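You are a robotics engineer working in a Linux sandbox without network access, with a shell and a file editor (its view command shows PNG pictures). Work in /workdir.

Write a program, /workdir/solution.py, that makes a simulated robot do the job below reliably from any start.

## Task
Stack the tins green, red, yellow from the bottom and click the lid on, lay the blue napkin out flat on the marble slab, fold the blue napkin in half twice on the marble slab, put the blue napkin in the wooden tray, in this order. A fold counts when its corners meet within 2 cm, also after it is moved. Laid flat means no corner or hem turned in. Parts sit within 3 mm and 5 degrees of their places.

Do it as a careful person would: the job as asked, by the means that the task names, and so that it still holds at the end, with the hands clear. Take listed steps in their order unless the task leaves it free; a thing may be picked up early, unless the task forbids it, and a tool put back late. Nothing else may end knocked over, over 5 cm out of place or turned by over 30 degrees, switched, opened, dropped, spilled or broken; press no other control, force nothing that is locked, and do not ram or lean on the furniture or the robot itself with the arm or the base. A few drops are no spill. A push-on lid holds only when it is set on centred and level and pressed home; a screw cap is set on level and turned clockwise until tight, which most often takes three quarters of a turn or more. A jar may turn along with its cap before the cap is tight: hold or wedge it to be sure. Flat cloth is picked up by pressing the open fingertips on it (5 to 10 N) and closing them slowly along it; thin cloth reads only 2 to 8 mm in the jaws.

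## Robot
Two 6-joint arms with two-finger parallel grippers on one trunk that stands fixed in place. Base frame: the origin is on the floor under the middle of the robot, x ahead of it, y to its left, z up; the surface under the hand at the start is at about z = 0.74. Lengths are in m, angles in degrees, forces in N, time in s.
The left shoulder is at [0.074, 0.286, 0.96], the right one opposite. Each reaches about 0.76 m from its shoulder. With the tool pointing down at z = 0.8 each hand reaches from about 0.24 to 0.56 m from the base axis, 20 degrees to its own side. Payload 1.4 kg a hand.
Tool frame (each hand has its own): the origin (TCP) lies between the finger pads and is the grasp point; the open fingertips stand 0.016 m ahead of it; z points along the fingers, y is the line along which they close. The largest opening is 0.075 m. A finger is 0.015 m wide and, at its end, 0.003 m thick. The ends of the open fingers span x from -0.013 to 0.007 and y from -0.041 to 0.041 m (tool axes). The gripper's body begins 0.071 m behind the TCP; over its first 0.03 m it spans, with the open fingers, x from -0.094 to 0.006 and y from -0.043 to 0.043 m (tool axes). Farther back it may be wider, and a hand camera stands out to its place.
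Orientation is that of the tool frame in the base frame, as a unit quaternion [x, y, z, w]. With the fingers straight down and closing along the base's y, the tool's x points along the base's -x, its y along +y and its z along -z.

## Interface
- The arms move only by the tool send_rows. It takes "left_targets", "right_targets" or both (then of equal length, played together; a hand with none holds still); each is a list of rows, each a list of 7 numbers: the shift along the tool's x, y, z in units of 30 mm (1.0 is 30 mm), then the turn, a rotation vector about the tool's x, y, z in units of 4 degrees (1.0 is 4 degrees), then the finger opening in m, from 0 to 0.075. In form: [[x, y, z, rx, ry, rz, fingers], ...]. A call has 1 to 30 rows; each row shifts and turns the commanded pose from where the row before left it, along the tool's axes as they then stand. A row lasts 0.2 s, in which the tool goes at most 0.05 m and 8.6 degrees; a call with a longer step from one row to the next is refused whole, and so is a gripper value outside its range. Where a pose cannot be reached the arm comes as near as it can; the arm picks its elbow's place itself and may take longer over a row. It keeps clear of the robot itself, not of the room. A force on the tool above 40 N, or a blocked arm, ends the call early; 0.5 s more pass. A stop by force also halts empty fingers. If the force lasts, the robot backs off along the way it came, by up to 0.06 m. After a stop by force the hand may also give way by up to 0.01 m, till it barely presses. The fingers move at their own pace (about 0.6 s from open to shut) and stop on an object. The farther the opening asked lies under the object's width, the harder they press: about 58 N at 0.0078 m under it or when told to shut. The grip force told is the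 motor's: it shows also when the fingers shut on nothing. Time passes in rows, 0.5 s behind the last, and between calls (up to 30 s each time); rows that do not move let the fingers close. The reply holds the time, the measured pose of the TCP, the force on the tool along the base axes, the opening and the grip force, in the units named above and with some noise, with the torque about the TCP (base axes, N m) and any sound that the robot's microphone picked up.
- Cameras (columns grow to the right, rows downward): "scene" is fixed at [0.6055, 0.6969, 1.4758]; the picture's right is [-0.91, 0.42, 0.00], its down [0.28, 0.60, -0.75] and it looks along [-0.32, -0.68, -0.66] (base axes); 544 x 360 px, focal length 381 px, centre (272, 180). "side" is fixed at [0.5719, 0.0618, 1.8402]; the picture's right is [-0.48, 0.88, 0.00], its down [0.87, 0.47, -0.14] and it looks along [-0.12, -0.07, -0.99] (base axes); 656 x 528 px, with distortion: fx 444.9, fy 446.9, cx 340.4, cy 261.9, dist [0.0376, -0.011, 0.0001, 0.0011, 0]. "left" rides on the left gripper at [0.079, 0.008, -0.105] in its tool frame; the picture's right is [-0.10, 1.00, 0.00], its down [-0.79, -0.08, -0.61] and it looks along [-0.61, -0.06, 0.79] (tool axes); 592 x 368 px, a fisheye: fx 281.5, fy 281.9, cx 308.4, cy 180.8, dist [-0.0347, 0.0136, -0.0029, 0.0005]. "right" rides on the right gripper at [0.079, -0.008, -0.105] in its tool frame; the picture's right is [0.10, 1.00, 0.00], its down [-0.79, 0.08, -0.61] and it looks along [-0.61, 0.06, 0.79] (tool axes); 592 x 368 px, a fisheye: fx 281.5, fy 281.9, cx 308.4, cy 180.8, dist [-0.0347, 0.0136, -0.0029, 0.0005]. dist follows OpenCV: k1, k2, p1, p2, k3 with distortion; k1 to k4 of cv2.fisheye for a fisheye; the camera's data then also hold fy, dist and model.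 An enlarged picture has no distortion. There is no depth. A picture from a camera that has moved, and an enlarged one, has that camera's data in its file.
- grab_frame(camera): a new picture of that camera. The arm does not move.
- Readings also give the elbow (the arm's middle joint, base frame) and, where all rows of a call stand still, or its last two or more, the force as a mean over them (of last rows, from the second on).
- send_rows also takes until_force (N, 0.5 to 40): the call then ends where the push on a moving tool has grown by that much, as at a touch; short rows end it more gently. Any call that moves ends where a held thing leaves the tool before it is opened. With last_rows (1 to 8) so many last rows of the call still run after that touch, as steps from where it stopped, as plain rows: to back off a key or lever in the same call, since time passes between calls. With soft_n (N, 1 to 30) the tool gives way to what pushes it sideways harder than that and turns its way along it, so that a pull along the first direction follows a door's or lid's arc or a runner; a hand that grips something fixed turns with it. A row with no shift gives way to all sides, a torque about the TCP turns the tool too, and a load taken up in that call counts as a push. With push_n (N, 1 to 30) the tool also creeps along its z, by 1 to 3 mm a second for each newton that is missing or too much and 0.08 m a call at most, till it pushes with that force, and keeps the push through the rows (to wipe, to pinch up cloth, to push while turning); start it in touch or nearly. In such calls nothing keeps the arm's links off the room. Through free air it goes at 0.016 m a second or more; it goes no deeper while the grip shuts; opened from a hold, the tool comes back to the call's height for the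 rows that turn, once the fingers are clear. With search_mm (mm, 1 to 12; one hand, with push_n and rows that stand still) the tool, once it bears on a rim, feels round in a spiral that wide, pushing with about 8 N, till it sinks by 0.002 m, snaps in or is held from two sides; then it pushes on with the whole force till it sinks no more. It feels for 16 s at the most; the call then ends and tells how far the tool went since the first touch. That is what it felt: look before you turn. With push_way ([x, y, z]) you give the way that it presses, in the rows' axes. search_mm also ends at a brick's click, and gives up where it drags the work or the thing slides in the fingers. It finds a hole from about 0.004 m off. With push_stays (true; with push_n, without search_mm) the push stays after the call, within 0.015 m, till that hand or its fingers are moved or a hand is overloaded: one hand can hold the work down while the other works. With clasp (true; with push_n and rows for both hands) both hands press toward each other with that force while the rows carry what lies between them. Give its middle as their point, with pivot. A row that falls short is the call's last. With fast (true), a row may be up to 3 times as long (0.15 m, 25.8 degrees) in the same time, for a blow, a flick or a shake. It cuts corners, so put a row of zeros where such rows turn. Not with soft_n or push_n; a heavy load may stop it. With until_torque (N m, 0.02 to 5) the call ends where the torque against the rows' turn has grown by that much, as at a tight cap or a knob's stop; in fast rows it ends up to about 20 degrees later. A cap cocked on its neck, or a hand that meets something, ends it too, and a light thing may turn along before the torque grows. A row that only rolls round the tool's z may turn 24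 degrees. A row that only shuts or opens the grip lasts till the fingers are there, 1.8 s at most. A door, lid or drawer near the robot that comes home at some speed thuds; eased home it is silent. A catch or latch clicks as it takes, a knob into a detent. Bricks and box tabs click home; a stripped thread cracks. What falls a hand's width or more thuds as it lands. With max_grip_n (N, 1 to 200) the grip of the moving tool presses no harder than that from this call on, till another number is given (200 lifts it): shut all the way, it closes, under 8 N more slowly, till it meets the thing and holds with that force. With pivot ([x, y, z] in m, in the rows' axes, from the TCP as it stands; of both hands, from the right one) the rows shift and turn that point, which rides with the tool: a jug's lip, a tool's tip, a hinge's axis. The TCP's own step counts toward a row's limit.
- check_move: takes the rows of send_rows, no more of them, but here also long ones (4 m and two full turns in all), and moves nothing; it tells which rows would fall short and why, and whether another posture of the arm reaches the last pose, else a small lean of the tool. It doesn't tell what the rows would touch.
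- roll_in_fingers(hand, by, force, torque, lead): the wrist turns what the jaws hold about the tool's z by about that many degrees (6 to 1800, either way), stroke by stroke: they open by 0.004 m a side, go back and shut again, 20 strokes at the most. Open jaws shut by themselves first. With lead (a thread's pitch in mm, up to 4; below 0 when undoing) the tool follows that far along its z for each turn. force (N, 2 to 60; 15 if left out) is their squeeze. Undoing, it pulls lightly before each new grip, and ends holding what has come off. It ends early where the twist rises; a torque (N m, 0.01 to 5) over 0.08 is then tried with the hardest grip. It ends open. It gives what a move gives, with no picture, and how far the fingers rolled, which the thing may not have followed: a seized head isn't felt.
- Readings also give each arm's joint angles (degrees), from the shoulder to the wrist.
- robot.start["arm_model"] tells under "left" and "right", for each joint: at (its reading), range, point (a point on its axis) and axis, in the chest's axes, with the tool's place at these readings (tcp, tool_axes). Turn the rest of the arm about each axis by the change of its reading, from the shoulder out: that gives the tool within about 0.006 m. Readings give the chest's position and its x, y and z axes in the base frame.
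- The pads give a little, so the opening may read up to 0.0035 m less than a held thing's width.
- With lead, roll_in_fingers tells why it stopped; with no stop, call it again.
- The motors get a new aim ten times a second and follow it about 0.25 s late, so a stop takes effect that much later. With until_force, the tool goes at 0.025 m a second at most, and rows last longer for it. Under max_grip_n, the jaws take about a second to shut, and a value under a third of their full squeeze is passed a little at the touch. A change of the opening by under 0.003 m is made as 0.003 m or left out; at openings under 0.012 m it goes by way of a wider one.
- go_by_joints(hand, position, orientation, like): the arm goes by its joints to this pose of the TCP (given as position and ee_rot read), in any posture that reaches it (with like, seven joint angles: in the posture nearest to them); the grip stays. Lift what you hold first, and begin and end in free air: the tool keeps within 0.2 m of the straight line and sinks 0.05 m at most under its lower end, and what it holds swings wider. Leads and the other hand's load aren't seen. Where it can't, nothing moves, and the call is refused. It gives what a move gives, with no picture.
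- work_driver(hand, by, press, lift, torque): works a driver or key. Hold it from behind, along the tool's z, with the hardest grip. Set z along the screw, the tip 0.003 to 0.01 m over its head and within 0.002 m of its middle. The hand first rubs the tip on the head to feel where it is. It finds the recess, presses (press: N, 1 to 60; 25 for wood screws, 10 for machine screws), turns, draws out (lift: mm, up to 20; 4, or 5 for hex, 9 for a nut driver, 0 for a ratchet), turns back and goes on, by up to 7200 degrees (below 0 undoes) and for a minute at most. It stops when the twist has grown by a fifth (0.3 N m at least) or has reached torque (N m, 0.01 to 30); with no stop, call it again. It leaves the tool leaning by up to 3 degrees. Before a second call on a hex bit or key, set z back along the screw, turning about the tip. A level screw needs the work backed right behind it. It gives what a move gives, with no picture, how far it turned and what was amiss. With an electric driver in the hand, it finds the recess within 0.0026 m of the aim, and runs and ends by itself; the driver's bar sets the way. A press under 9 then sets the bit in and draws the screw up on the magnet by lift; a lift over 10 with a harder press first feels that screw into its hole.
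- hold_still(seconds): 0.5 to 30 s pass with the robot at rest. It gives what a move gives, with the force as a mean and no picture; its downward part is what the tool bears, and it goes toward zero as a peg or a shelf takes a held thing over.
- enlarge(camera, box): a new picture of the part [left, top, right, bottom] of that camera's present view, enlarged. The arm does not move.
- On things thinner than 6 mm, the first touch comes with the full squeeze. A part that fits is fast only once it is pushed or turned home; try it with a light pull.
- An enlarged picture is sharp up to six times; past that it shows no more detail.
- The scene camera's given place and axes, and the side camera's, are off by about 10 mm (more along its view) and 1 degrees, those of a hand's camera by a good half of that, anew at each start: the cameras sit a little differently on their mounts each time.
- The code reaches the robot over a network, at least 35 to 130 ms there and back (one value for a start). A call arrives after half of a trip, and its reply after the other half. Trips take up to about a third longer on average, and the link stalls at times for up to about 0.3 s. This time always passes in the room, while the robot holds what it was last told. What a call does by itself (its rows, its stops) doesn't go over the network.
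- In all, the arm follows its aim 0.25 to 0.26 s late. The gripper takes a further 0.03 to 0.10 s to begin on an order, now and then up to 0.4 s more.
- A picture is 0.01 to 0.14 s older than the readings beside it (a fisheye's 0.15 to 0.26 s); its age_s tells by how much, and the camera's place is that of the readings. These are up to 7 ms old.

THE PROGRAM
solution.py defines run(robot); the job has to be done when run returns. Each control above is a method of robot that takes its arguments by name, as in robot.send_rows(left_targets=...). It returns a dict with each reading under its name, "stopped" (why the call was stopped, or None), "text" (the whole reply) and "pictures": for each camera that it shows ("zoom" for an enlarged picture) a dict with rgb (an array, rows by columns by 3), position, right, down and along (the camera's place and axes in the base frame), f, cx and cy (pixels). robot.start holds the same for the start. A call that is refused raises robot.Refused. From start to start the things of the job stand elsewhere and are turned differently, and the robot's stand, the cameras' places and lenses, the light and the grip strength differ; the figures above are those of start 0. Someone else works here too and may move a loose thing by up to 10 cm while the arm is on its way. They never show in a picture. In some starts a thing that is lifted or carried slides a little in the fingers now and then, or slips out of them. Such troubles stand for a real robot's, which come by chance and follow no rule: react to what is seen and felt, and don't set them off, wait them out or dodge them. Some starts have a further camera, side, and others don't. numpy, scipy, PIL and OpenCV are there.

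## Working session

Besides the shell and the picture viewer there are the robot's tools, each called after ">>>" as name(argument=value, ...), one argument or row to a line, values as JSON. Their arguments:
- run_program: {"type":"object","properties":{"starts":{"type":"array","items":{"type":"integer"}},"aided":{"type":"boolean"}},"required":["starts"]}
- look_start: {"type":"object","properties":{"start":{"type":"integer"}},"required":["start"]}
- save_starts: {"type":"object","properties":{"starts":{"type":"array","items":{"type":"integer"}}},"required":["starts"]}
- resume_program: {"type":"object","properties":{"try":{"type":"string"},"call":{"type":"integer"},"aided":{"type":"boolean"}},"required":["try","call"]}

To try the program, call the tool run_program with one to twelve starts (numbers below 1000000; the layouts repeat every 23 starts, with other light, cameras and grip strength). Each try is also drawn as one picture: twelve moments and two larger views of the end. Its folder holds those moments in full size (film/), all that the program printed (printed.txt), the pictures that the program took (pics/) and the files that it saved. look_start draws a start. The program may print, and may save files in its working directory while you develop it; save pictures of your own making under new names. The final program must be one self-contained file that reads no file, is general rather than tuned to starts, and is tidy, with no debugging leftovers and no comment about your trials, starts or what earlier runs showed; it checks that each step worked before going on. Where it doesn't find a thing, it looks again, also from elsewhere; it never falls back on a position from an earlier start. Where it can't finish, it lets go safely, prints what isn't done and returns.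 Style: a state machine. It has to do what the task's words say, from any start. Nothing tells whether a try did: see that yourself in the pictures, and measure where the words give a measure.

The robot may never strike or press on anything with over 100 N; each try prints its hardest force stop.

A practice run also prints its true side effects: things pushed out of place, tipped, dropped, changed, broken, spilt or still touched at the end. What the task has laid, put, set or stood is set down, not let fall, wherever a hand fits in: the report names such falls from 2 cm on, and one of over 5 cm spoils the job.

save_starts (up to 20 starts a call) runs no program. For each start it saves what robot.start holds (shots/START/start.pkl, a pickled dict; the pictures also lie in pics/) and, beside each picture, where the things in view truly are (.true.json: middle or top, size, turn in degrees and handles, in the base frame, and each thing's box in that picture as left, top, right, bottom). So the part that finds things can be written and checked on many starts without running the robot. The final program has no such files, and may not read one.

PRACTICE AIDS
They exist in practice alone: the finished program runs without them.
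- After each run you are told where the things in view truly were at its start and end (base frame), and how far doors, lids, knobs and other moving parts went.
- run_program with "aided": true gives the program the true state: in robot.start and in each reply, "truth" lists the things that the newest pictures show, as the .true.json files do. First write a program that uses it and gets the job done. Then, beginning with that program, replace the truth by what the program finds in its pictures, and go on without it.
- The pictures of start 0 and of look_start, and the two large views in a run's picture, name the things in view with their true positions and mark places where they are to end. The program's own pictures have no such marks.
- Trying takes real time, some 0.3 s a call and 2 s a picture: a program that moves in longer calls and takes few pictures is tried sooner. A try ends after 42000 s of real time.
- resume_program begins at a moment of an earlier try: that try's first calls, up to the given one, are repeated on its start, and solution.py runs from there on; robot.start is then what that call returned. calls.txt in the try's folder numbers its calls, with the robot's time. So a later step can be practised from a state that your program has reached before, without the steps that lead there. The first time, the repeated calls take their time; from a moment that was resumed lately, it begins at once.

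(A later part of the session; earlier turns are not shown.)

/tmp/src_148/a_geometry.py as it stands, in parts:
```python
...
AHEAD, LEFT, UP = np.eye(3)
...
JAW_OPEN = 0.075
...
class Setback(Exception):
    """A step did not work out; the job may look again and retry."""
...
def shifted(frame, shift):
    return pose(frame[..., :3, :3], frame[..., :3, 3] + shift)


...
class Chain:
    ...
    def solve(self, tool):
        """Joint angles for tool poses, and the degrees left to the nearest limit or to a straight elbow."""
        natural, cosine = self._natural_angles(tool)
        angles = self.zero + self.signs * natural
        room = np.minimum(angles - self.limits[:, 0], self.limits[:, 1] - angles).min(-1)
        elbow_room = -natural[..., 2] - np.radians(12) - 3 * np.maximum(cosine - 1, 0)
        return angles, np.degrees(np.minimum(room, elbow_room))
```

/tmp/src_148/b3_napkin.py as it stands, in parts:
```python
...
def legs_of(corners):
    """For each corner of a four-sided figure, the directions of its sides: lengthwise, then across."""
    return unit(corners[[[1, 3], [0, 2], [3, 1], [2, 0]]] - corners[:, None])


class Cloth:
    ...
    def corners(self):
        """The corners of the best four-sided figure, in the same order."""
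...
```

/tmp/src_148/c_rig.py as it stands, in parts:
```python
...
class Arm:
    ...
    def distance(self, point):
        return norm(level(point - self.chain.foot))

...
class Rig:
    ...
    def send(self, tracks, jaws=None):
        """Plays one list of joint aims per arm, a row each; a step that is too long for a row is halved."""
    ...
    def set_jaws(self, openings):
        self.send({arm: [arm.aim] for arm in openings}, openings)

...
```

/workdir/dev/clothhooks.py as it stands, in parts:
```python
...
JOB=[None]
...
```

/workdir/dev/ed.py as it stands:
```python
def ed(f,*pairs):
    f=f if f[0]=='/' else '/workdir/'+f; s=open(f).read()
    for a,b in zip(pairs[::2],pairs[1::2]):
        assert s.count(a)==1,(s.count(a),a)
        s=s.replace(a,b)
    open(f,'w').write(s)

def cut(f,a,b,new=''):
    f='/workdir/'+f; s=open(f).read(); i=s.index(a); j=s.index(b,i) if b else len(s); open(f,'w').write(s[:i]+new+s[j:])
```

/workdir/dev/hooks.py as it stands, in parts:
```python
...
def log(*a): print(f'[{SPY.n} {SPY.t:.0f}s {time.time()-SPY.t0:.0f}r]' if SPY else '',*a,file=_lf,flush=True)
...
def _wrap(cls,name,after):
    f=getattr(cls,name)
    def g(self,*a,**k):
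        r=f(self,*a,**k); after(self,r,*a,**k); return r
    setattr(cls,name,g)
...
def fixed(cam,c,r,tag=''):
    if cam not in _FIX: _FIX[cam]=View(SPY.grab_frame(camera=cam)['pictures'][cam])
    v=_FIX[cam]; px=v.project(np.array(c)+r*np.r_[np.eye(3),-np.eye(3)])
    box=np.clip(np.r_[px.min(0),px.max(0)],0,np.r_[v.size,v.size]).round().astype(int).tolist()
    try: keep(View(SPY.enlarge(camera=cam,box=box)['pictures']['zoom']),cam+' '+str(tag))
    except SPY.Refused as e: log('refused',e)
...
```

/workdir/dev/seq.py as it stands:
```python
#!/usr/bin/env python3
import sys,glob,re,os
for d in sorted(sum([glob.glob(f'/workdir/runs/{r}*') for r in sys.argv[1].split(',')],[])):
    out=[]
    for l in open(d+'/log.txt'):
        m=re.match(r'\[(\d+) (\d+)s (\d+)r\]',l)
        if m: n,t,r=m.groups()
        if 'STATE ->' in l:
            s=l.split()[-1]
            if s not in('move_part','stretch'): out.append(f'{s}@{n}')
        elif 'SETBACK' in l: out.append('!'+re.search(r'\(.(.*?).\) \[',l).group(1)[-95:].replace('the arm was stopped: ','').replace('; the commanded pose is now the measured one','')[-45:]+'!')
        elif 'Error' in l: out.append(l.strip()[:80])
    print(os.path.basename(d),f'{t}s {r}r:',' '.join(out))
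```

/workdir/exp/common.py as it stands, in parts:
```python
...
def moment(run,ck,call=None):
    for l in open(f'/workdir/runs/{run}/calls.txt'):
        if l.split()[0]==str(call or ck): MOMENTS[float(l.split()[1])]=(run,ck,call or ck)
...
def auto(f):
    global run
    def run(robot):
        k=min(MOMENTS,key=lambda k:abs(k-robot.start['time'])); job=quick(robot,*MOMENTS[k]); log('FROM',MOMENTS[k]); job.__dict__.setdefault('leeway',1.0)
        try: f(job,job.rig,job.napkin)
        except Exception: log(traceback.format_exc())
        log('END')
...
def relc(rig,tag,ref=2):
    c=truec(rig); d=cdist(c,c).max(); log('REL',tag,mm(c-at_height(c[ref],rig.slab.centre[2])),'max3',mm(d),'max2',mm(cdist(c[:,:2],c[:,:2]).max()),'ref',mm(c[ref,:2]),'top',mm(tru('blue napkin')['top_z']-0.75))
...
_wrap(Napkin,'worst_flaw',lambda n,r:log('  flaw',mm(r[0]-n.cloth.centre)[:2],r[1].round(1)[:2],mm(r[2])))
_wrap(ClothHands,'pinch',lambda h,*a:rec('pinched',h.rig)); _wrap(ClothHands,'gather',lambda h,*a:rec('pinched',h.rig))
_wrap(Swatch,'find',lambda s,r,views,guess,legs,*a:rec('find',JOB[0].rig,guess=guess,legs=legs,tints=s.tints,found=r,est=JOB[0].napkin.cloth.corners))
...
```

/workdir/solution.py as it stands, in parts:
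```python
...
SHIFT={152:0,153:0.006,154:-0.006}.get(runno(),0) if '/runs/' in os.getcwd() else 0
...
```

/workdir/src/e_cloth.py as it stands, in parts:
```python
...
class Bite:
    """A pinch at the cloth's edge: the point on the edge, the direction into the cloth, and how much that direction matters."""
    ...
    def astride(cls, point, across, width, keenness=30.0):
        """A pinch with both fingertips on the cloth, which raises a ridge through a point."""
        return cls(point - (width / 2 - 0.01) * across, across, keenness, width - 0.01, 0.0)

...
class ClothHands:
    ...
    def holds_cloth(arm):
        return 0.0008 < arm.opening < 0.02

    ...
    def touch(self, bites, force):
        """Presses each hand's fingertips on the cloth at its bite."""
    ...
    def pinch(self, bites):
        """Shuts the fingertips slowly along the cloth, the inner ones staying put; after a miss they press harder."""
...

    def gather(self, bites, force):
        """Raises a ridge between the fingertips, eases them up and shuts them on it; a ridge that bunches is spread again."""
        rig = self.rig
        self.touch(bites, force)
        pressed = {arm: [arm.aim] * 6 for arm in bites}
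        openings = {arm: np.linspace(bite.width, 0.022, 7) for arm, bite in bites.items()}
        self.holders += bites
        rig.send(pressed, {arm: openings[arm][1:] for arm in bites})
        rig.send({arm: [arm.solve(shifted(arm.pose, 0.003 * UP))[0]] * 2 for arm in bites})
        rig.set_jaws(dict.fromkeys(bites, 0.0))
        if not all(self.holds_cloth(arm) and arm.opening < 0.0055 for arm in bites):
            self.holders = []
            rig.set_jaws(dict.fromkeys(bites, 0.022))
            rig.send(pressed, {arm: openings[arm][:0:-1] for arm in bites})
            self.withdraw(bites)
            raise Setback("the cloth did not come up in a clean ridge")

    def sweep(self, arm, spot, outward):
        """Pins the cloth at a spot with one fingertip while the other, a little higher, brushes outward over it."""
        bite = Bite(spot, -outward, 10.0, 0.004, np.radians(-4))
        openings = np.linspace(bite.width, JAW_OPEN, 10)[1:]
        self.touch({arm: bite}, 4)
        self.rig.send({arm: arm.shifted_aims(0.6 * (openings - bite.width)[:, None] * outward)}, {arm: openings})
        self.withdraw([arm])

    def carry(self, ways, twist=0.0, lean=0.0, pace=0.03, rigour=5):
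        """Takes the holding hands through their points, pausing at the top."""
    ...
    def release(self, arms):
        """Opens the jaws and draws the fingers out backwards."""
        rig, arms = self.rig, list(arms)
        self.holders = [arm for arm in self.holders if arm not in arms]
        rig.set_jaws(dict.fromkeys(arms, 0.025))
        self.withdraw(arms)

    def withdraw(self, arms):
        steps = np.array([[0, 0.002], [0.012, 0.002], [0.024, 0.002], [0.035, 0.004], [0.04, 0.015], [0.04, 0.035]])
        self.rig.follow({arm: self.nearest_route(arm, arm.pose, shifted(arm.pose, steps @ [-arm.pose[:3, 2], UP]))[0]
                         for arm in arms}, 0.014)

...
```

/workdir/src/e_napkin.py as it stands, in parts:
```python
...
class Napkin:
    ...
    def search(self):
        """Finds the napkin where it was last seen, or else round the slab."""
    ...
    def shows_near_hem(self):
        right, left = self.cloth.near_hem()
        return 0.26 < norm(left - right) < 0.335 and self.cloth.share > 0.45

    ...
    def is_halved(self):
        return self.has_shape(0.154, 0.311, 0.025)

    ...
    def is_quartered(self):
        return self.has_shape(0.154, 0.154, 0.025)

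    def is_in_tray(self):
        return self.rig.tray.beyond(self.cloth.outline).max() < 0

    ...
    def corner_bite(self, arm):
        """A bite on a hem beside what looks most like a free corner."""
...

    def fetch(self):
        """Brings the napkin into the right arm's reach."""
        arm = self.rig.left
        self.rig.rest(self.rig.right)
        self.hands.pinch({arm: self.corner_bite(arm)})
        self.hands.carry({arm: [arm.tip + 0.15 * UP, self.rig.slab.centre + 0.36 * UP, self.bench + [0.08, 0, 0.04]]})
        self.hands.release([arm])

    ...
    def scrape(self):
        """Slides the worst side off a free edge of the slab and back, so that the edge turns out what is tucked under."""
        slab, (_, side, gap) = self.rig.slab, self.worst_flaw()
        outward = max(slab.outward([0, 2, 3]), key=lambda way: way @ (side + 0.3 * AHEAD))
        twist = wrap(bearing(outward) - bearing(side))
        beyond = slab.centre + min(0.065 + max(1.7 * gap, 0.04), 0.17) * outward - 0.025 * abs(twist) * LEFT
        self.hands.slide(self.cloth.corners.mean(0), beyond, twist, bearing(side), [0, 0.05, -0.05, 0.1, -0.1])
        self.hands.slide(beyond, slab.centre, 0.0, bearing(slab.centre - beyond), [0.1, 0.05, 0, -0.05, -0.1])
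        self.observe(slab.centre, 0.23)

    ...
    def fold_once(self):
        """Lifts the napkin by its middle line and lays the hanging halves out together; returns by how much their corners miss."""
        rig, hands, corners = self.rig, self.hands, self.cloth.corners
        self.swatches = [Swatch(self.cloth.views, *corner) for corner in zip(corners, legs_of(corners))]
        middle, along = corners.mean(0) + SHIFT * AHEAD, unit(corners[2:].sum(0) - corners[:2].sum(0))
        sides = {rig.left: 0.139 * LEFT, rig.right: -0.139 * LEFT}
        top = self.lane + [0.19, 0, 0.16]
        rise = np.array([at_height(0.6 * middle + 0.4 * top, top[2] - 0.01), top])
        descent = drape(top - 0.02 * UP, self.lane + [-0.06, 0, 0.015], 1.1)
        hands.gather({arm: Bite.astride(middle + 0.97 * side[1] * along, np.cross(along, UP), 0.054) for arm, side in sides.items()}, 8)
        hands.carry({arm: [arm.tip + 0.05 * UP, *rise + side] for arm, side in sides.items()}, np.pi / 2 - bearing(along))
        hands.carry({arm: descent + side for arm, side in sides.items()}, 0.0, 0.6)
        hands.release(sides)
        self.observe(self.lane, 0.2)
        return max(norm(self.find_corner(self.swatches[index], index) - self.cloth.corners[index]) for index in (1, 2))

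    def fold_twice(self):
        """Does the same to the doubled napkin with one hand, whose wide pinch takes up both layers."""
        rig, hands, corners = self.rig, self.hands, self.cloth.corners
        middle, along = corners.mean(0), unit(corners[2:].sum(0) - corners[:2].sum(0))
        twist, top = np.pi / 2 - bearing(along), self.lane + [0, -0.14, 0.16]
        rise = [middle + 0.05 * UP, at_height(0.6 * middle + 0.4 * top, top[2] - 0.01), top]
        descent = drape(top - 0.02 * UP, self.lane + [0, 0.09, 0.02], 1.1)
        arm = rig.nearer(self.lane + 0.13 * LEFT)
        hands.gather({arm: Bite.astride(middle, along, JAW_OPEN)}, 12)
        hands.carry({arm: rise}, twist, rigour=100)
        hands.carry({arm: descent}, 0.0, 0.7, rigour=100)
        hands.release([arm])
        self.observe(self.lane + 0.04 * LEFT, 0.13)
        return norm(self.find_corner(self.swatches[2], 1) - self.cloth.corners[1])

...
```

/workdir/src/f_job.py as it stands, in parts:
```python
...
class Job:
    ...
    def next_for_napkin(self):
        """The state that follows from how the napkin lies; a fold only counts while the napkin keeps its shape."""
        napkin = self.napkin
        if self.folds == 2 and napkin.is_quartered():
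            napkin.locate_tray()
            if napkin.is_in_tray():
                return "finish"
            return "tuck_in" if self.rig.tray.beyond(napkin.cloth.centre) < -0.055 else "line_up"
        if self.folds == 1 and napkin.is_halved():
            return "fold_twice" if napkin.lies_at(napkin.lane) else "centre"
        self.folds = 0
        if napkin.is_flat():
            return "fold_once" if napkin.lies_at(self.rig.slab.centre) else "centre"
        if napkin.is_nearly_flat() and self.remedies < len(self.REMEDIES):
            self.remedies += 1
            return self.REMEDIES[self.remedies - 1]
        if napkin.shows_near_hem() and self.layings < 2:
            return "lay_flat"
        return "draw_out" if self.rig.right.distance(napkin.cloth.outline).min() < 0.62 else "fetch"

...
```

View /workdir/view/v.png

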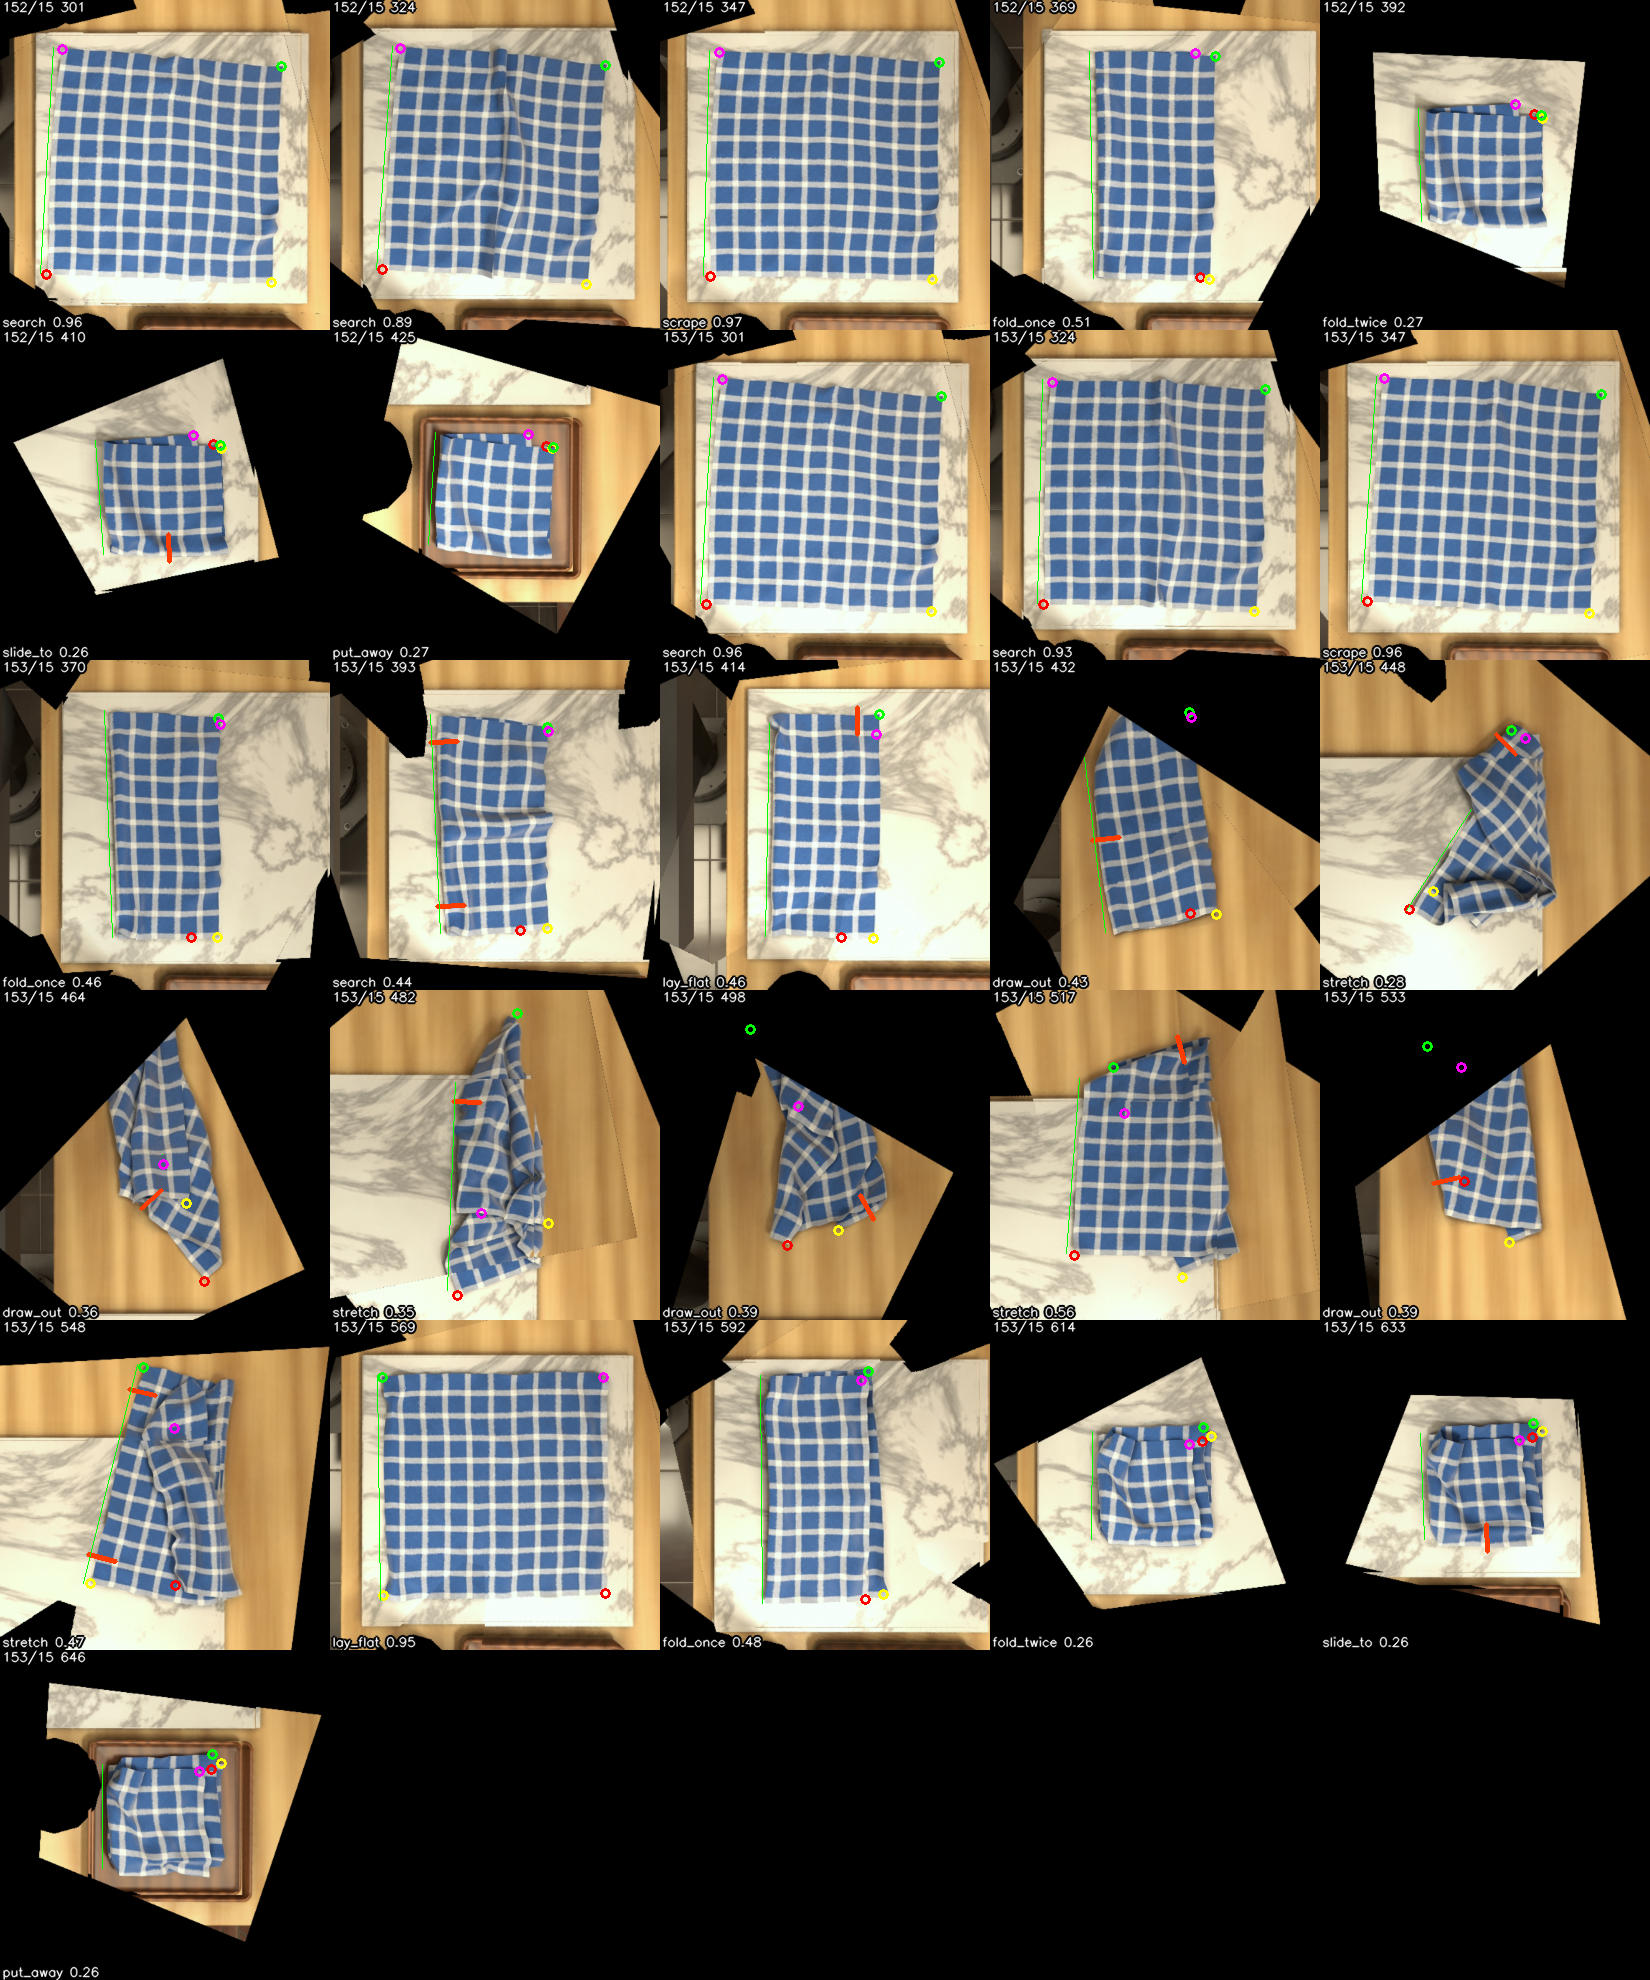

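```bash
cd /workdir && for r in 126 127 128 129 130 131 132 133 134 135 136 137 138 141 142 143 144 145 146; do d=$(ls -d runs/${r}_*); echo "== $r $(grep -E 'REL|SPREAD' $d/log.txt | tail -1 | cut -d']' -f2- | cut -c1-150)"; done; for r in 128 132 136 146; do echo "#### $r"; awk '/^moment\(/{p=1} p' runs/${r}_*/solution.py | tail -22 | cut -c1-260; done
```

```text
== 126  REL folded [[-11, 2, 1], [-7, 14, 1], [0, 0, 2], [-41, -21, 1]] max3 49 max2 49 ref [440, 254] top 19
== 127 
== 128  REL folded [[-4, -8, 3], [-7, -5, 1], [0, 0, 2], [-15, -18, 3]] max3 23 max2 23 ref [493, 299] top 20
== 129  REL folded [[-91, 94, 1], [-30, -34, 4], [0, 0, 1], [-54, -156, 3]] max3 253 max2 253 ref [516, 317] top 50
== 130  REL folded [[-57, 116, 1], [-59, -59, 5], [0, 0, 1], [-90, -143, 4]] max3 261 max2 261 ref [512, 321] top 37
== 131  REL folded [[-8, 3, 7], [0, -10, 13], [0, 0, 2], [-7, -2, 2]] max3 16 max2 15 ref [453, 143] top 17
== 132  SPREAD turned [3, 7] [[249, 291, 1], [252, 292, 1], [559, 283, 4], [560, 276, 2]] top 9
== 133  REL folded [[9, -14, 3], [1, -13, 2], [0, 0, 4], [12, -17, 4]] max3 21 max2 21 ref [424, 300] top 32
== 134  REL folded [[12, -47, 1], [-3, -9, 1], [0, 0, 3], [35, -57, 3]] max3 67 max2 67 ref [436, 295] top 29
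== 135  REL folded [[11, -15, 1], [-4, -12, 2], [0, 0, 5], [11, -13, 2]] max3 19 max2 19 ref [422, 301] top 22
== 136  REL laid [[0, 13, 0], [0, 0, 8], [0, 0, -3], [-6, -2, -3]] max3 16 max2 16 ref [534, 525] top 10
== 137  REL laid [[-27, 240, 0], [-18, 239, 3], [0, 0, 4], [-6, -4, 2]] max3 245 max2 245 ref [556, 424] top 31
== 138  REL laid [[-46, 111, 8], [-55, 96, 17], [0, 0, 5], [-5, 2, 2]] max3 120 max2 120 ref [437, 414] top 27
== 141  REL laid [[-22, 7, 6], [1, -6, 11], [0, 0, 2], [-5, 2, 1]] max3 27 max2 26 ref [459, 130] top 32
== 142  REL laid [[-8, 15, 19], [-2, 0, 10], [0, 0, 2], [-6, 2, 2]] max3 24 max2 17 ref [453, 112] top 38
== 143  REL folded [[-12, -12, 1], [-4, 3, 5], [0, 0, 6], [-13, -12, 3]] max3 18 max2 18 ref [495, 290] top 26
== 144  REL folded [[-7, -13, 1], [0, 0, 6], [0, 0, 7], [-9, -12, 4]] max3 16 max2 15 ref [488, 286] top 27
== 145  REL folded [[-11, 5, 1], [-24, -3, 4], [0, 0, 4], [-12, -17, 1]] max3 24 max2 24 ref [490, 276] top 31
== 146  REL folded [[-107, 76, 1], [-17, 7, 1], [0, 0, 21], [-76, -117, 2]] max3 195 max2 195 ref [479, 270] top 44
#### 128
moment('121_start15',322)
def f(job,rig,n):
    r=runno(); h=n.hands; c=n.cloth.corners; mid=c.mean(0); R,L=(c[0]+c[1])/2,(c[2]+c[3])/2; al=unit(L-R); ac=np.cross(al,UP)
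    if r==127:
        n.swatches=[]
        for a in rig.arms: rig.rest(a)
        _,b,ro=n.plan_second_fold(c); n.fold(b,ro,2); n.observe(mid,0.2); relc(rig,'folded'); fixed('scene',n.cloth.centre,0.12,'released'); return
    width,off={128:(0.072,0.02),129:(0.072,0.04),130:(0.056,0.02)}[r]
    a=rig.left; rig.rest(rig.right); p=mid+off*ac
    h.pinch({a:Bite.astride(p,al,width)}); relc(rig,'pinched'); fixed('scene',mid,0.12,'pinched')
    h.carry({a:[a.tip+0.05*UP,p+[0,-0.06,0.14],p+[0,-0.15,0.15]]}); spread4('hang'); fixed('scene',mid+[0,-0.15,0.08],0.12,'hang')
    h.carry({a:drape(p+[0,-0.15,0.13],p+[0,0.1,0.02],1.1)},0,0.9); spread4('laid')
    h.release([a]); n.observe(mid,0.2); fixed('scene',n.cloth.centre,0.12,'released'); relc(rig,'folded'); job.folds=2; checkpoint(job)
auto(f)
#### 132
moment('121_start15',322)
def f(job,rig,n):
    r=runno(); h=n.hands; c=n.cloth.corners; mid=c.mean(0); R,L=(c[0]+c[1])/2,(c[2]+c[3])/2; al=unit(L-R); ac=np.cross(al,UP)
    if r==131:
        n.swatches=[]
        for a in rig.arms: rig.rest(a)
        _,b,ro=n.plan_second_fold(c); n.fold(b,ro,2); n.observe(mid,0.2); relc(rig,'folded'); fixed('scene',n.cloth.centre,0.12,'released'); return
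    if r==132:
        goal=rig.slab.centre-0.08*LEFT
        h.slide(mid,goal,wrap(-bearing(al),np.pi),bearing(al),[0.0,0.02,-0.02]); n.observe(goal,0.2); spread4('turned'); fixed('scene',goal,0.15,'turned'); checkpoint(job)
auto(f)
#### 136
#### 146
moment('140_start15',329)
V={143:(12,0.072),144:(20,0.072),145:(12,0.05),146:(20,0.05)}
_t=ClothHands.touch
def f(job,rig,n):
    force,width=V[runno()]; ClothHands.touch=lambda h,b,F:_t(h,b,force)
    h=n.hands; c=n.cloth.corners; mid=c.mean(0); al=unit(c[2:].sum(0)-c[:2].sum(0)); a=rig.left; p=mid
    relc(rig,'flat'); h.pinch({a:Bite.astride(p,al,width)}); relc(rig,'pinched'); log('force',a.force); close_up(rig,a)
    h.carry({a:[a.tip+0.05*UP,p+[0,-0.06,0.15],p+[0,-0.15,0.16]]}); relc(rig,'hang'); fixed('scene',mid+[0,-0.15,0.08],0.12,'hang')
    h.carry({a:drape(p+[0,-0.15,0.14],p+[0,0.1,0.02],1.1)},0,0.9)
    h.release([a]); n.observe(mid,0.15); fixed('scene',n.cloth.centre,0.1,'released'); relc(rig,'folded'); job.folds=2; checkpoint(job)
auto(f)
```

```bash
cd /workdir && grep -H "SPREAD fold\|SPREAD put" runs/1[01]*/log.txt | sed 's/runs\///; s/\/log.txt//' | awk '{print}' | sed 's/\[\[.*\]\]//' | cut -c1-120 | tail -50; cd dev; python3 seq.py 119 | cut -c1-330
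```

```text
119_start21:[578 823s 1733r] SPREAD fold_once [28, 13]  top 15
119_start21:[662 985s 2133r] SPREAD fold_once [31, 10]  top 14
119_start21:[768 1199s 2487r] SPREAD fold_once [28, 13]  top 16
119_start21:[914 1468s 3003r] SPREAD fold_once [25, 13]  top 13
119_start21:[1090 1800s 3578r] SPREAD fold_once [14, 14]  top 21
119_start22:[487 794s 2136r] SPREAD fold_once [17, 9]  top 17
119_start27:[419 601s 1290r] SPREAD fold_once [11, 14]  top 15
119_start27:[531 810s 1705r] SPREAD fold_once [20, 21]  top 13
119_start27:[714 1177s 2543r] SPREAD fold_once [16, 18]  top 13
119_start27:[1176 1975s 4210r] SPREAD fold_once [22, 15]  top 23
119_start27:[1301 2188s 4590r] SPREAD fold_once [16, 20]  top 16
119_start27:[1340 2251s 4691r] SPREAD fold_twice [21, 15]  top 24
119_start27:[1369 2292s 4749r] SPREAD fold_twice [20, 11]  top 24
119_start27:[1416 2362s 4851r] SPREAD fold_twice [5, 7, 37, 4, 36, 40]  top 32
119_start27:[1439 2400s 4922r] SPREAD put_away [8, 4, 51, 6, 49, 53]  top 28
119_start3:[354 522s 1097r] SPREAD fold_once [12, 29]  top 15
119_start3:[569 923s 1957r] SPREAD fold_once [14, 3]  top 16
119_start3:[707 1213s 2682r] SPREAD fold_once [24, 11]  top 14
119_start3:[848 1483s 3203r] SPREAD fold_once [18, 8]  top 15
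119_start3:[925 1638s 3468r] SPREAD fold_once [19, 5]  top 16
119_start3:[1035 1836s 3834r] SPREAD fold_once [21, 9]  top 19
119_start3:[1132 2014s 4098r] SPREAD fold_once [26, 5]  top 14
119_start3:[1212 2176s 4364r] SPREAD fold_once [20, 4]  top 17
119_start3:[1224 2196s 4394r] SPREAD fold_twice [19, 7]  top 17
119_start3:[1240 2227s 4447r] SPREAD fold_twice [22, 14]  top 22
119_start3:[1256 2253s 4506r] SPREAD fold_twice [22, 17]  top 20
119_start3:[1272 2280s 4548r] SPREAD fold_twice [22, 11]  top 22
119_start3:[1288 2305s 4587r] SPREAD fold_twice [22, 26]  top 24
119_start3:[1304 2332s 4632r] SPREAD fold_twice [22, 14]  top 24
119_start3:[1323 2365s 4678r] SPREAD fold_twice [22, 14]  top 24
119_start3:[1342 2400s 4715r] SPREAD fold_twice [22, 26]  top 25
119_start3:[1372 2459s 4859r] SPREAD fold_twice [81]  top 45
119_start32:[511 728s 1402r] SPREAD fold_once [18, 14]  top 17
119_start32:[638 951s 1857r] SPREAD fold_once [45, 10]  top 19
119_start32:[1036 1704s 3503r] SPREAD fold_once [44, 12]  top 18
119_start4:[440 703s 1745r] SPREAD fold_once [24, 18]  top 17
119_start4:[553 935s 2291r] SPREAD fold_once [14, 18]  top 14
119_start4:[688 1190s 2779r] SPREAD fold_once [21, 12]  top 14
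119_start4:[833 1485s 3431r] SPREAD fold_once [20, 10]  top 16
119_start6:[398 570s 1364r] SPREAD fold_once [17, 11]  top 18
119_start6:[508 795s 1939r] SPREAD fold_once [15, 44]  top 14
119_start6:[802 1396s 3531r] SPREAD fold_once [14, 18]  top 21
119_start6:[890 1564s 3813r] SPREAD fold_once [24, 15]  top 16
119_start6:[1031 1841s 4280r] SPREAD fold_once [10, 7]  top 16
119_start6:[1055 1882s 4353r] SPREAD fold_twice [12, 7]  top 16
119_start6:[1071 1912s 4396r] SPREAD fold_twice [11, 6]  top 26
119_start6:[1108 1972s 4536r] SPREAD fold_twice [11, 12, 19, 15, 21, 9]  top 28
119_start6:[1131 2011s 4643r] SPREAD put_away [12, 24, 31, 25, 31, 9]  top 24
119_start9:[523 759s 1565r] SPREAD fold_once [12, 17]  top 20
119_start9:[968 1600s 3418r] SPREAD fold_once [24, 23]  top 18
119_start1 2071s 4536r: find_parts@72 find_napkin@249 draw_out@253 draw_out@291 lay_flat@325 scrape@341 fold_once@367 unfold@421 !caught two layers! find_napkin@434 unfold@438 !caught two layers! find_napkin@450 unfold@454 !caught two layers! find_napkin@466 unfold@470 !e arm was blocked (arm near the robot's body)! find_napkin@
119_start18 1728s 4522r: find_parts@71 find_napkin@268 draw_out@272 draw_out@304 draw_out@334 draw_out@369 draw_out@403 draw_out@439 lay_flat@470 scrape@491 scrape@514 scrape@538 lay_flat@563 !out of reach! find_napkin@574 scrape@581 !out of reach! find_napkin@600 scrape@606 scrape@630 lay_flat@656 ! 16 (left hand): the held thi
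119_start2 1760s 1625r: find_parts@71 !the yellow part is not where it was! find_parts@209 !the yellow part is not where it was! find_parts@220 !not in sight: red, yellow! find_parts@262 !the yellow part is not where it was! find_parts@275 !not in sight: red, yellow! find_parts@317 !not in sight: red, yellow! find_parts@360 !not
119_start21 2243s 4501r: find_parts@72 find_napkin@339 draw_out@343 draw_out@380 lay_flat@411 centre@432 scrape@446 scrape@468 scrape@490 fold_once@518 near@577 unfold@591 scrape@613 fold_once@638 near@661 unfold@674 lay_flat@693 fold_once@710 near@767 unfold@784 !caught two layers! find_napkin@796 unfold@803 scrape@824 centre@8
119_start22 1839s 4561r: find_parts@71 find_napkin@250 draw_out@254 draw_out@287 draw_out@321 draw_out@356 lay_flat@390 scrape@408 fold_once@433 near@486 unfold@502 lay_flat@523 lay_flat@543 lay_flat@563 lay_flat@585 lay_flat@603 lay_flat@621 lay_flat@640 draw_out@658 draw_out@690 lay_flat@720 scrape@741 scrape@766 scrape@788 la
119_start27 2400s 4922r: find_parts@72 find_napkin@225 draw_out@229 scrape@265 scrape@287 scrape@310 lay_flat@332 centre@350 fold_once@365 unfold@418 !caught two layers! find_napkin@431 unfold@435 scrape@456 fold_once@478 unfold@530 !caught two layers! find_napkin@543 unfold@547 !caught two layers! find_napkin@558 unfold@565 !th
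119_start3 2494s 4882r: find_parts@72 find_napkin@241 draw_out@245 lay_flat@277 fold_once@297 near@353 unfold@370 !caught two layers! find_napkin@382 unfold@389 !caught two layers! find_napkin@401 unfold@405 !caught two layers! find_napkin@417 unfold@424 !e arm was blocked (arm near the robot's body)! find_napkin@436 scrape@443 
119_start32 2240s 4504r: find_parts@72 find_napkin@367 draw_out@371 !the cloth did not come up between the fingers! find_napkin@380 draw_out@383 lay_flat@415 scrape@433 fold_once@459 unfold@510 scrape@533 centre@562 fold_once@585 unfold@637 draw_out@666 draw_out@698 lay_flat@732 scrape@759 scrape@781 scrape@804 lay_flat@834 scra
119_start4 1928s 4578r: find_parts@72 !w 7 (left hand): the held thing left the tool! find_parts@103 !the lid part is not where it was! find_parts@207 find_napkin@255 draw_out@259 draw_out@290 draw_out@325 lay_flat@362 centre@384 fold_once@399 unfold@439 lay_flat@461 centre@485 centre@499 fold_once@514 near@552 unfold@568 !the c
119_start41 1980s 4533r: find_parts@71 find_napkin@262 draw_out@266 draw_out@299 lay_flat@330 scrape@351 scrape@373 scrape@396 lay_flat@415 scrape@434 scrape@458 scrape@482 lay_flat@504 scrape@525 scrape@547 scrape@569 lay_flat@591 scrape@612 scrape@635 scrape@657 lay_flat@680 scrape@701 scrape@725 scrape@751 lay_flat@773 scrape
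119_start6 2011s 4643r: find_parts@72 find_napkin@248 draw_out@252 draw_out@285 lay_flat@318 scrape@339 fold_once@360 unfold@397 !caught two layers! find_napkin@410 unfold@414 !out of reach! find_napkin@426 lay_flat@433 fold_once@453 near@507 near@521 unfold@534 lay_flat@552 lay_flat@573 lay_flat@591 draw_out@612 draw_out@648 la
119_start9 2017s 4584r: find_parts@71 !w 4 (left hand): the held thing left the tool! find_parts@215 find_napkin@341 draw_out@345 draw_out@382 lay_flat@417 scrape@444 fold_once@468 unfold@522 !the cloth did not come up between the fingers! find_napkin@535 unfold@542 !caught two layers! find_napkin@554 unfold@561 !caught two laye
```

```bash
cd /workdir/dev && cat vv.py | head -20; python3 vv.py 131,133,135,140,141,142,143,144 -2: 4 400 scene
```

```text
#!/usr/bin/env python3
# vv.py runs(comma) slice cols size [tags]
from lib import *
a=sys.argv[1:]; os.system("rm -f /workdir/view/v.png"); ims=[]
for r in sorted(sum([glob.glob(f'/workdir/runs/{x}')+glob.glob(f'/workdir/runs/{x}_*') for x in a[0].split(',')],[])):
    r=os.path.basename(r); fs=sorted(glob.glob(rundir(r)+'/v/*.pkl'))[-int(os.environ.get('LAST',60)):]
    vs=[d for d in map(lv,fs) if len(a)<5 or any(t in d['tag'] for t in a[4].split(','))]
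    ims+=[label(cv2.resize(u8(d['v'].rgb),None,fx=int(a[3])/max(d['v'].size),fy=int(a[3])/max(d['v'].size),interpolation=cv2.INTER_AREA),f"{r.replace('_start','/')} {d['n']} {d['tag']}") for d in eval(f'vs[{a[1]}]')]
print(len(ims)); save('v',montage(ims,int(a[2]),int(a[3]),max(i.shape[0] for i in ims)))
15
```

View /workdir/view/v.png

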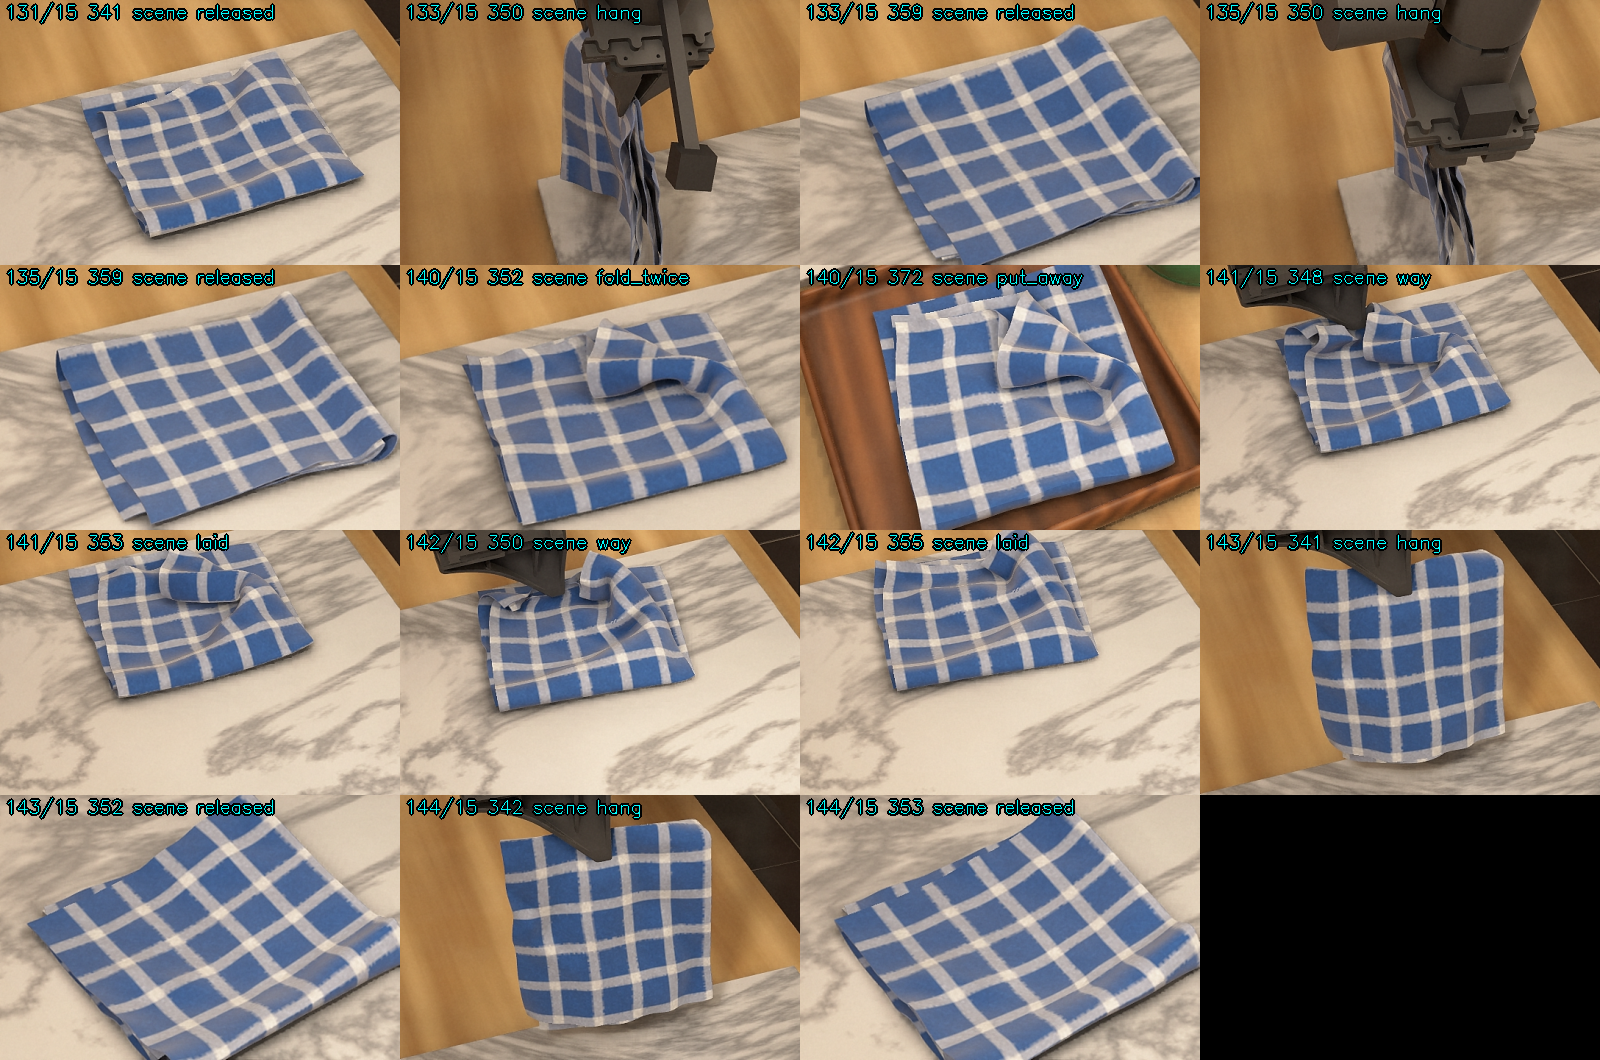

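```bash
cd /workdir && cat > /tmp/e.py <<'EOF'
import sys; sys.path.insert(0,'/workdir/dev')
from ed import *
cut('src/e_cloth.py','    def gather(self, bites, force):','    def sweep(self, arm','''    def gather(self, bites, force, lift=0.0):
        """Raises a ridge between the fingertips and shuts them on it, lifted by so much; a ridge that bunches is spread again."""
        rig = self.rig
        self.touch(bites, force)
        pressed = {arm: [arm.aim] * 5 for arm in bites}
        openings = {arm: bite.width * np.linspace(1, 0.3, 6) for arm, bite in bites.items()}
        self.holders += bites
        rig.send(pressed, {arm: openings[arm][1:] for arm in bites})
        if lift:
            rig.send({arm: [arm.solve(shifted(arm.pose, lift * UP))[0]] * 2 for arm in bites})
        rig.set_jaws(dict.fromkeys(bites, 0.0))
        if not all(self.holds_cloth(arm) and arm.opening < JAM for arm in bites):
            self.holders = []
            rig.set_jaws({arm: openings[arm][-1] for arm in bites})
            rig.send(pressed, {arm: openings[arm][-2::-1] for arm in bites})
            self.withdraw(bites)
            raise Setback("the cloth did not come up in a clean ridge")

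''')
ed('src/e_napkin.py','corners.mean(0) + SHIFT * AHEAD,','corners.mean(0),',
'0.054) for arm, side in sides.items()}, 8)',"PP['w1']) for arm, side in sides.items()}, 7)",
'for arm, side in sides.items()}, 0.0, 0.6)',"for arm, side in sides.items()}, 0.0, PP['lean1'])",
'hands.gather({arm: Bite.astride(middle, along, JAW_OPEN)}, 12)',"hands.gather({arm: Bite.astride(middle + PP['off2'] * np.cross(along, UP), along, JAW_OPEN)}, PP['f2'], PP['lift2'])",
'''    def fetch(self):''','''    def take_corner(self, arm):
        """Takes hold near a corner; of a folded napkin it takes the top layer alone, so that the folds fall open."""
        if self.is_folded():
            corner, legs = self.cloth.corners[1], legs_of(self.cloth.corners)[1]
            point = corner + self.rig.random.uniform(0.036, 0.044) * legs.sum(0)
            self.hands.gather({arm: Bite.astride(point, legs[0], 0.042, 3.0)}, 6, 0.009)
        else:
            self.hands.pinch({arm: self.corner_bite(arm)})

    def is_in_reach(self):
        return self.rig.right.distance(self.cloth.corners[1] if self.is_folded() else self.cloth.outline).min() < 0.62

    def fetch(self):''',
'''        self.hands.pinch({arm: self.corner_bite(arm)})
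        self.hands.carry({arm: [arm.tip + 0.15 * UP, self.rig''','''        self.take_corner(arm)
        self.hands.carry({arm: [arm.tip + 0.15 * UP, self.rig''',
'''        self.hands.pinch({arm: self.corner_bite(arm)})
        self.hands.carry({arm: [arm.tip + 0.15 * UP, at_height''','''        self.take_corner(arm)
        self.hands.carry({arm: [arm.tip + 0.15 * UP, at_height''',
'''    def is_in_tray(self):''','''    def is_folded(self):
        return self.is_halved() or self.is_quartered()

    def is_in_tray(self):''')
ed('src/f_job.py','if napkin.shows_near_hem() and self.layings < 2:','if napkin.shows_near_hem() and not napkin.is_folded() and self.layings < 2:',
'if self.rig.right.distance(napkin.cloth.outline).min() < 0.62 else','if napkin.is_in_reach() else')
ed('exp/common.py',"_wrap(ClothHands,'pinch',","""JAM=0.0075; PP=dict(w1=0.042,lean1=0.6,off2=0,f2=14,lift2=0)
_wrap(Rig,'set_jaws',lambda rig,r,o:max(o.values())==0 and JOB[0].napkin.hands.holders and log('  shut',[round(a.opening*1e3,1) for a in o]))
_wrap(ClothHands,'pinch',""")
EOF
python3 /tmp/e.py && cat > exp/k.py <<'EOF'
FOLD_TOLERANCE=np.inf; moment('144_start15',353)
def f(job,rig,n):
    log('NOTE',n.is_folded(),n.is_in_reach())
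    a=rig.left; n.take_corner(a); fixed('scene',a.tip,0.08,'peel')
    n.hands.carry({a:[a.tip+0.15*UP, rig.slab.centre+0.36*UP]}); fixed('scene',a.tip-0.17*UP,0.22,'hang'); relc(rig,'hang')
    n.hands.carry({a:[n.bench+[0.08,0,0.04]]}); n.hands.release([a]); n.search(); n.sweep()
auto(f)
EOF
dev/x.sh exp/common.py exp/k.py
```

```text
(no output)
```

>>> resume_program(
  try="144_start15",
  call=353,
  aided=true,
)

```text
start 15: the program ran to its end; ended at 541 s after 33 calls; force stops 0; side effects: none; picture: runs/154_start15/film.png
truly, at the start (base frame, m): green tiffin tin middle [0.295, 0.54, 0.763], turned -90.0 degrees; red tiffin tin middle [0.307, 0.056, 0.763], turned -113.0 degrees; yellow tiffin tin middle [0.277, 0.66, 0.763], turned 119.0 degrees; tiffin lid middle [0.272, -0.083, 0.754], turned 131.0 degrees; blue napkin middle [0.556, 0.024, 0.76], its own corners [[0.559, 0.053, 0.741], [0.631, -0.002, 0.742], [0.59, 0.061, 0.778], [0.464, 0.024, 0.741]], 21% lying open; marble slab top [0.41, 0.29, 0.75], turned -90.0 degrees; lunch tray top [0.468, 0.6, 0.745], turned -89.0 degrees; wooden tray middle [0.468, 0.6, 0.751], turned -89.0 degrees
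truly, at the end (base frame, m): green tiffin tin middle [0.295, 0.54, 0.763], turned -90.0 degrees; red tiffin tin middle [0.295, 0.541, 0.803], turned -43.0 degrees; yellow tiffin tin middle [0.295, 0.542, 0.843], turned 121.0 degrees; tiffin lid middle [0.295, 0.542, 0.874], turned -148.0 degrees; blue napkin middle [0.358, 0.259, 0.762], its own corners [[0.36, 0.26, 0.751], [0.404, 0.251, 0.752], [0.408, 0.147, 0.751], [0.4, 0.189, 0.753]], 24% lying open; marble slab top [0.41, 0.29, 0.75], turned -90.0 degrees; lunch tray top [0.468, 0.6, 0.745], turned -89.0 degrees
```

```bash
cd /workdir/dev && cut -c1-200 ../runs/154*/log.txt; python3 vv.py 154 : 4 400
```

```text
08:00:26
[353 491s 0r] FROM ('144_start15', 353, 353)
[353 491s 0r] NOTE True False
[361 502s 42r]   shut [1.8]
[361 502s 42r]   drawn [('left', 1.8, [2, 0, 9], 'yaw -81 z [ 0.01  0.   -1.  ]')]
[365 507s 61r] REL hang [[-60, 0, 1], [17, 27, 111], [0, 0, 343], [-33, -14, 95]] max3 347 max2 82 ref [431, 255] top 371
[367 511s 79r]   release at [1.8]
[375 521s 90r]   seen search 2 share 0.26 hem [0.] open 0.25
[375 521s 90r]   flaw [68, -53] [1.  0.3] 220
[386 541s 137r]   seen sweep 1 share 0.26 hem [0.165] open 0.24
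[386 541s 137r] END
5
```

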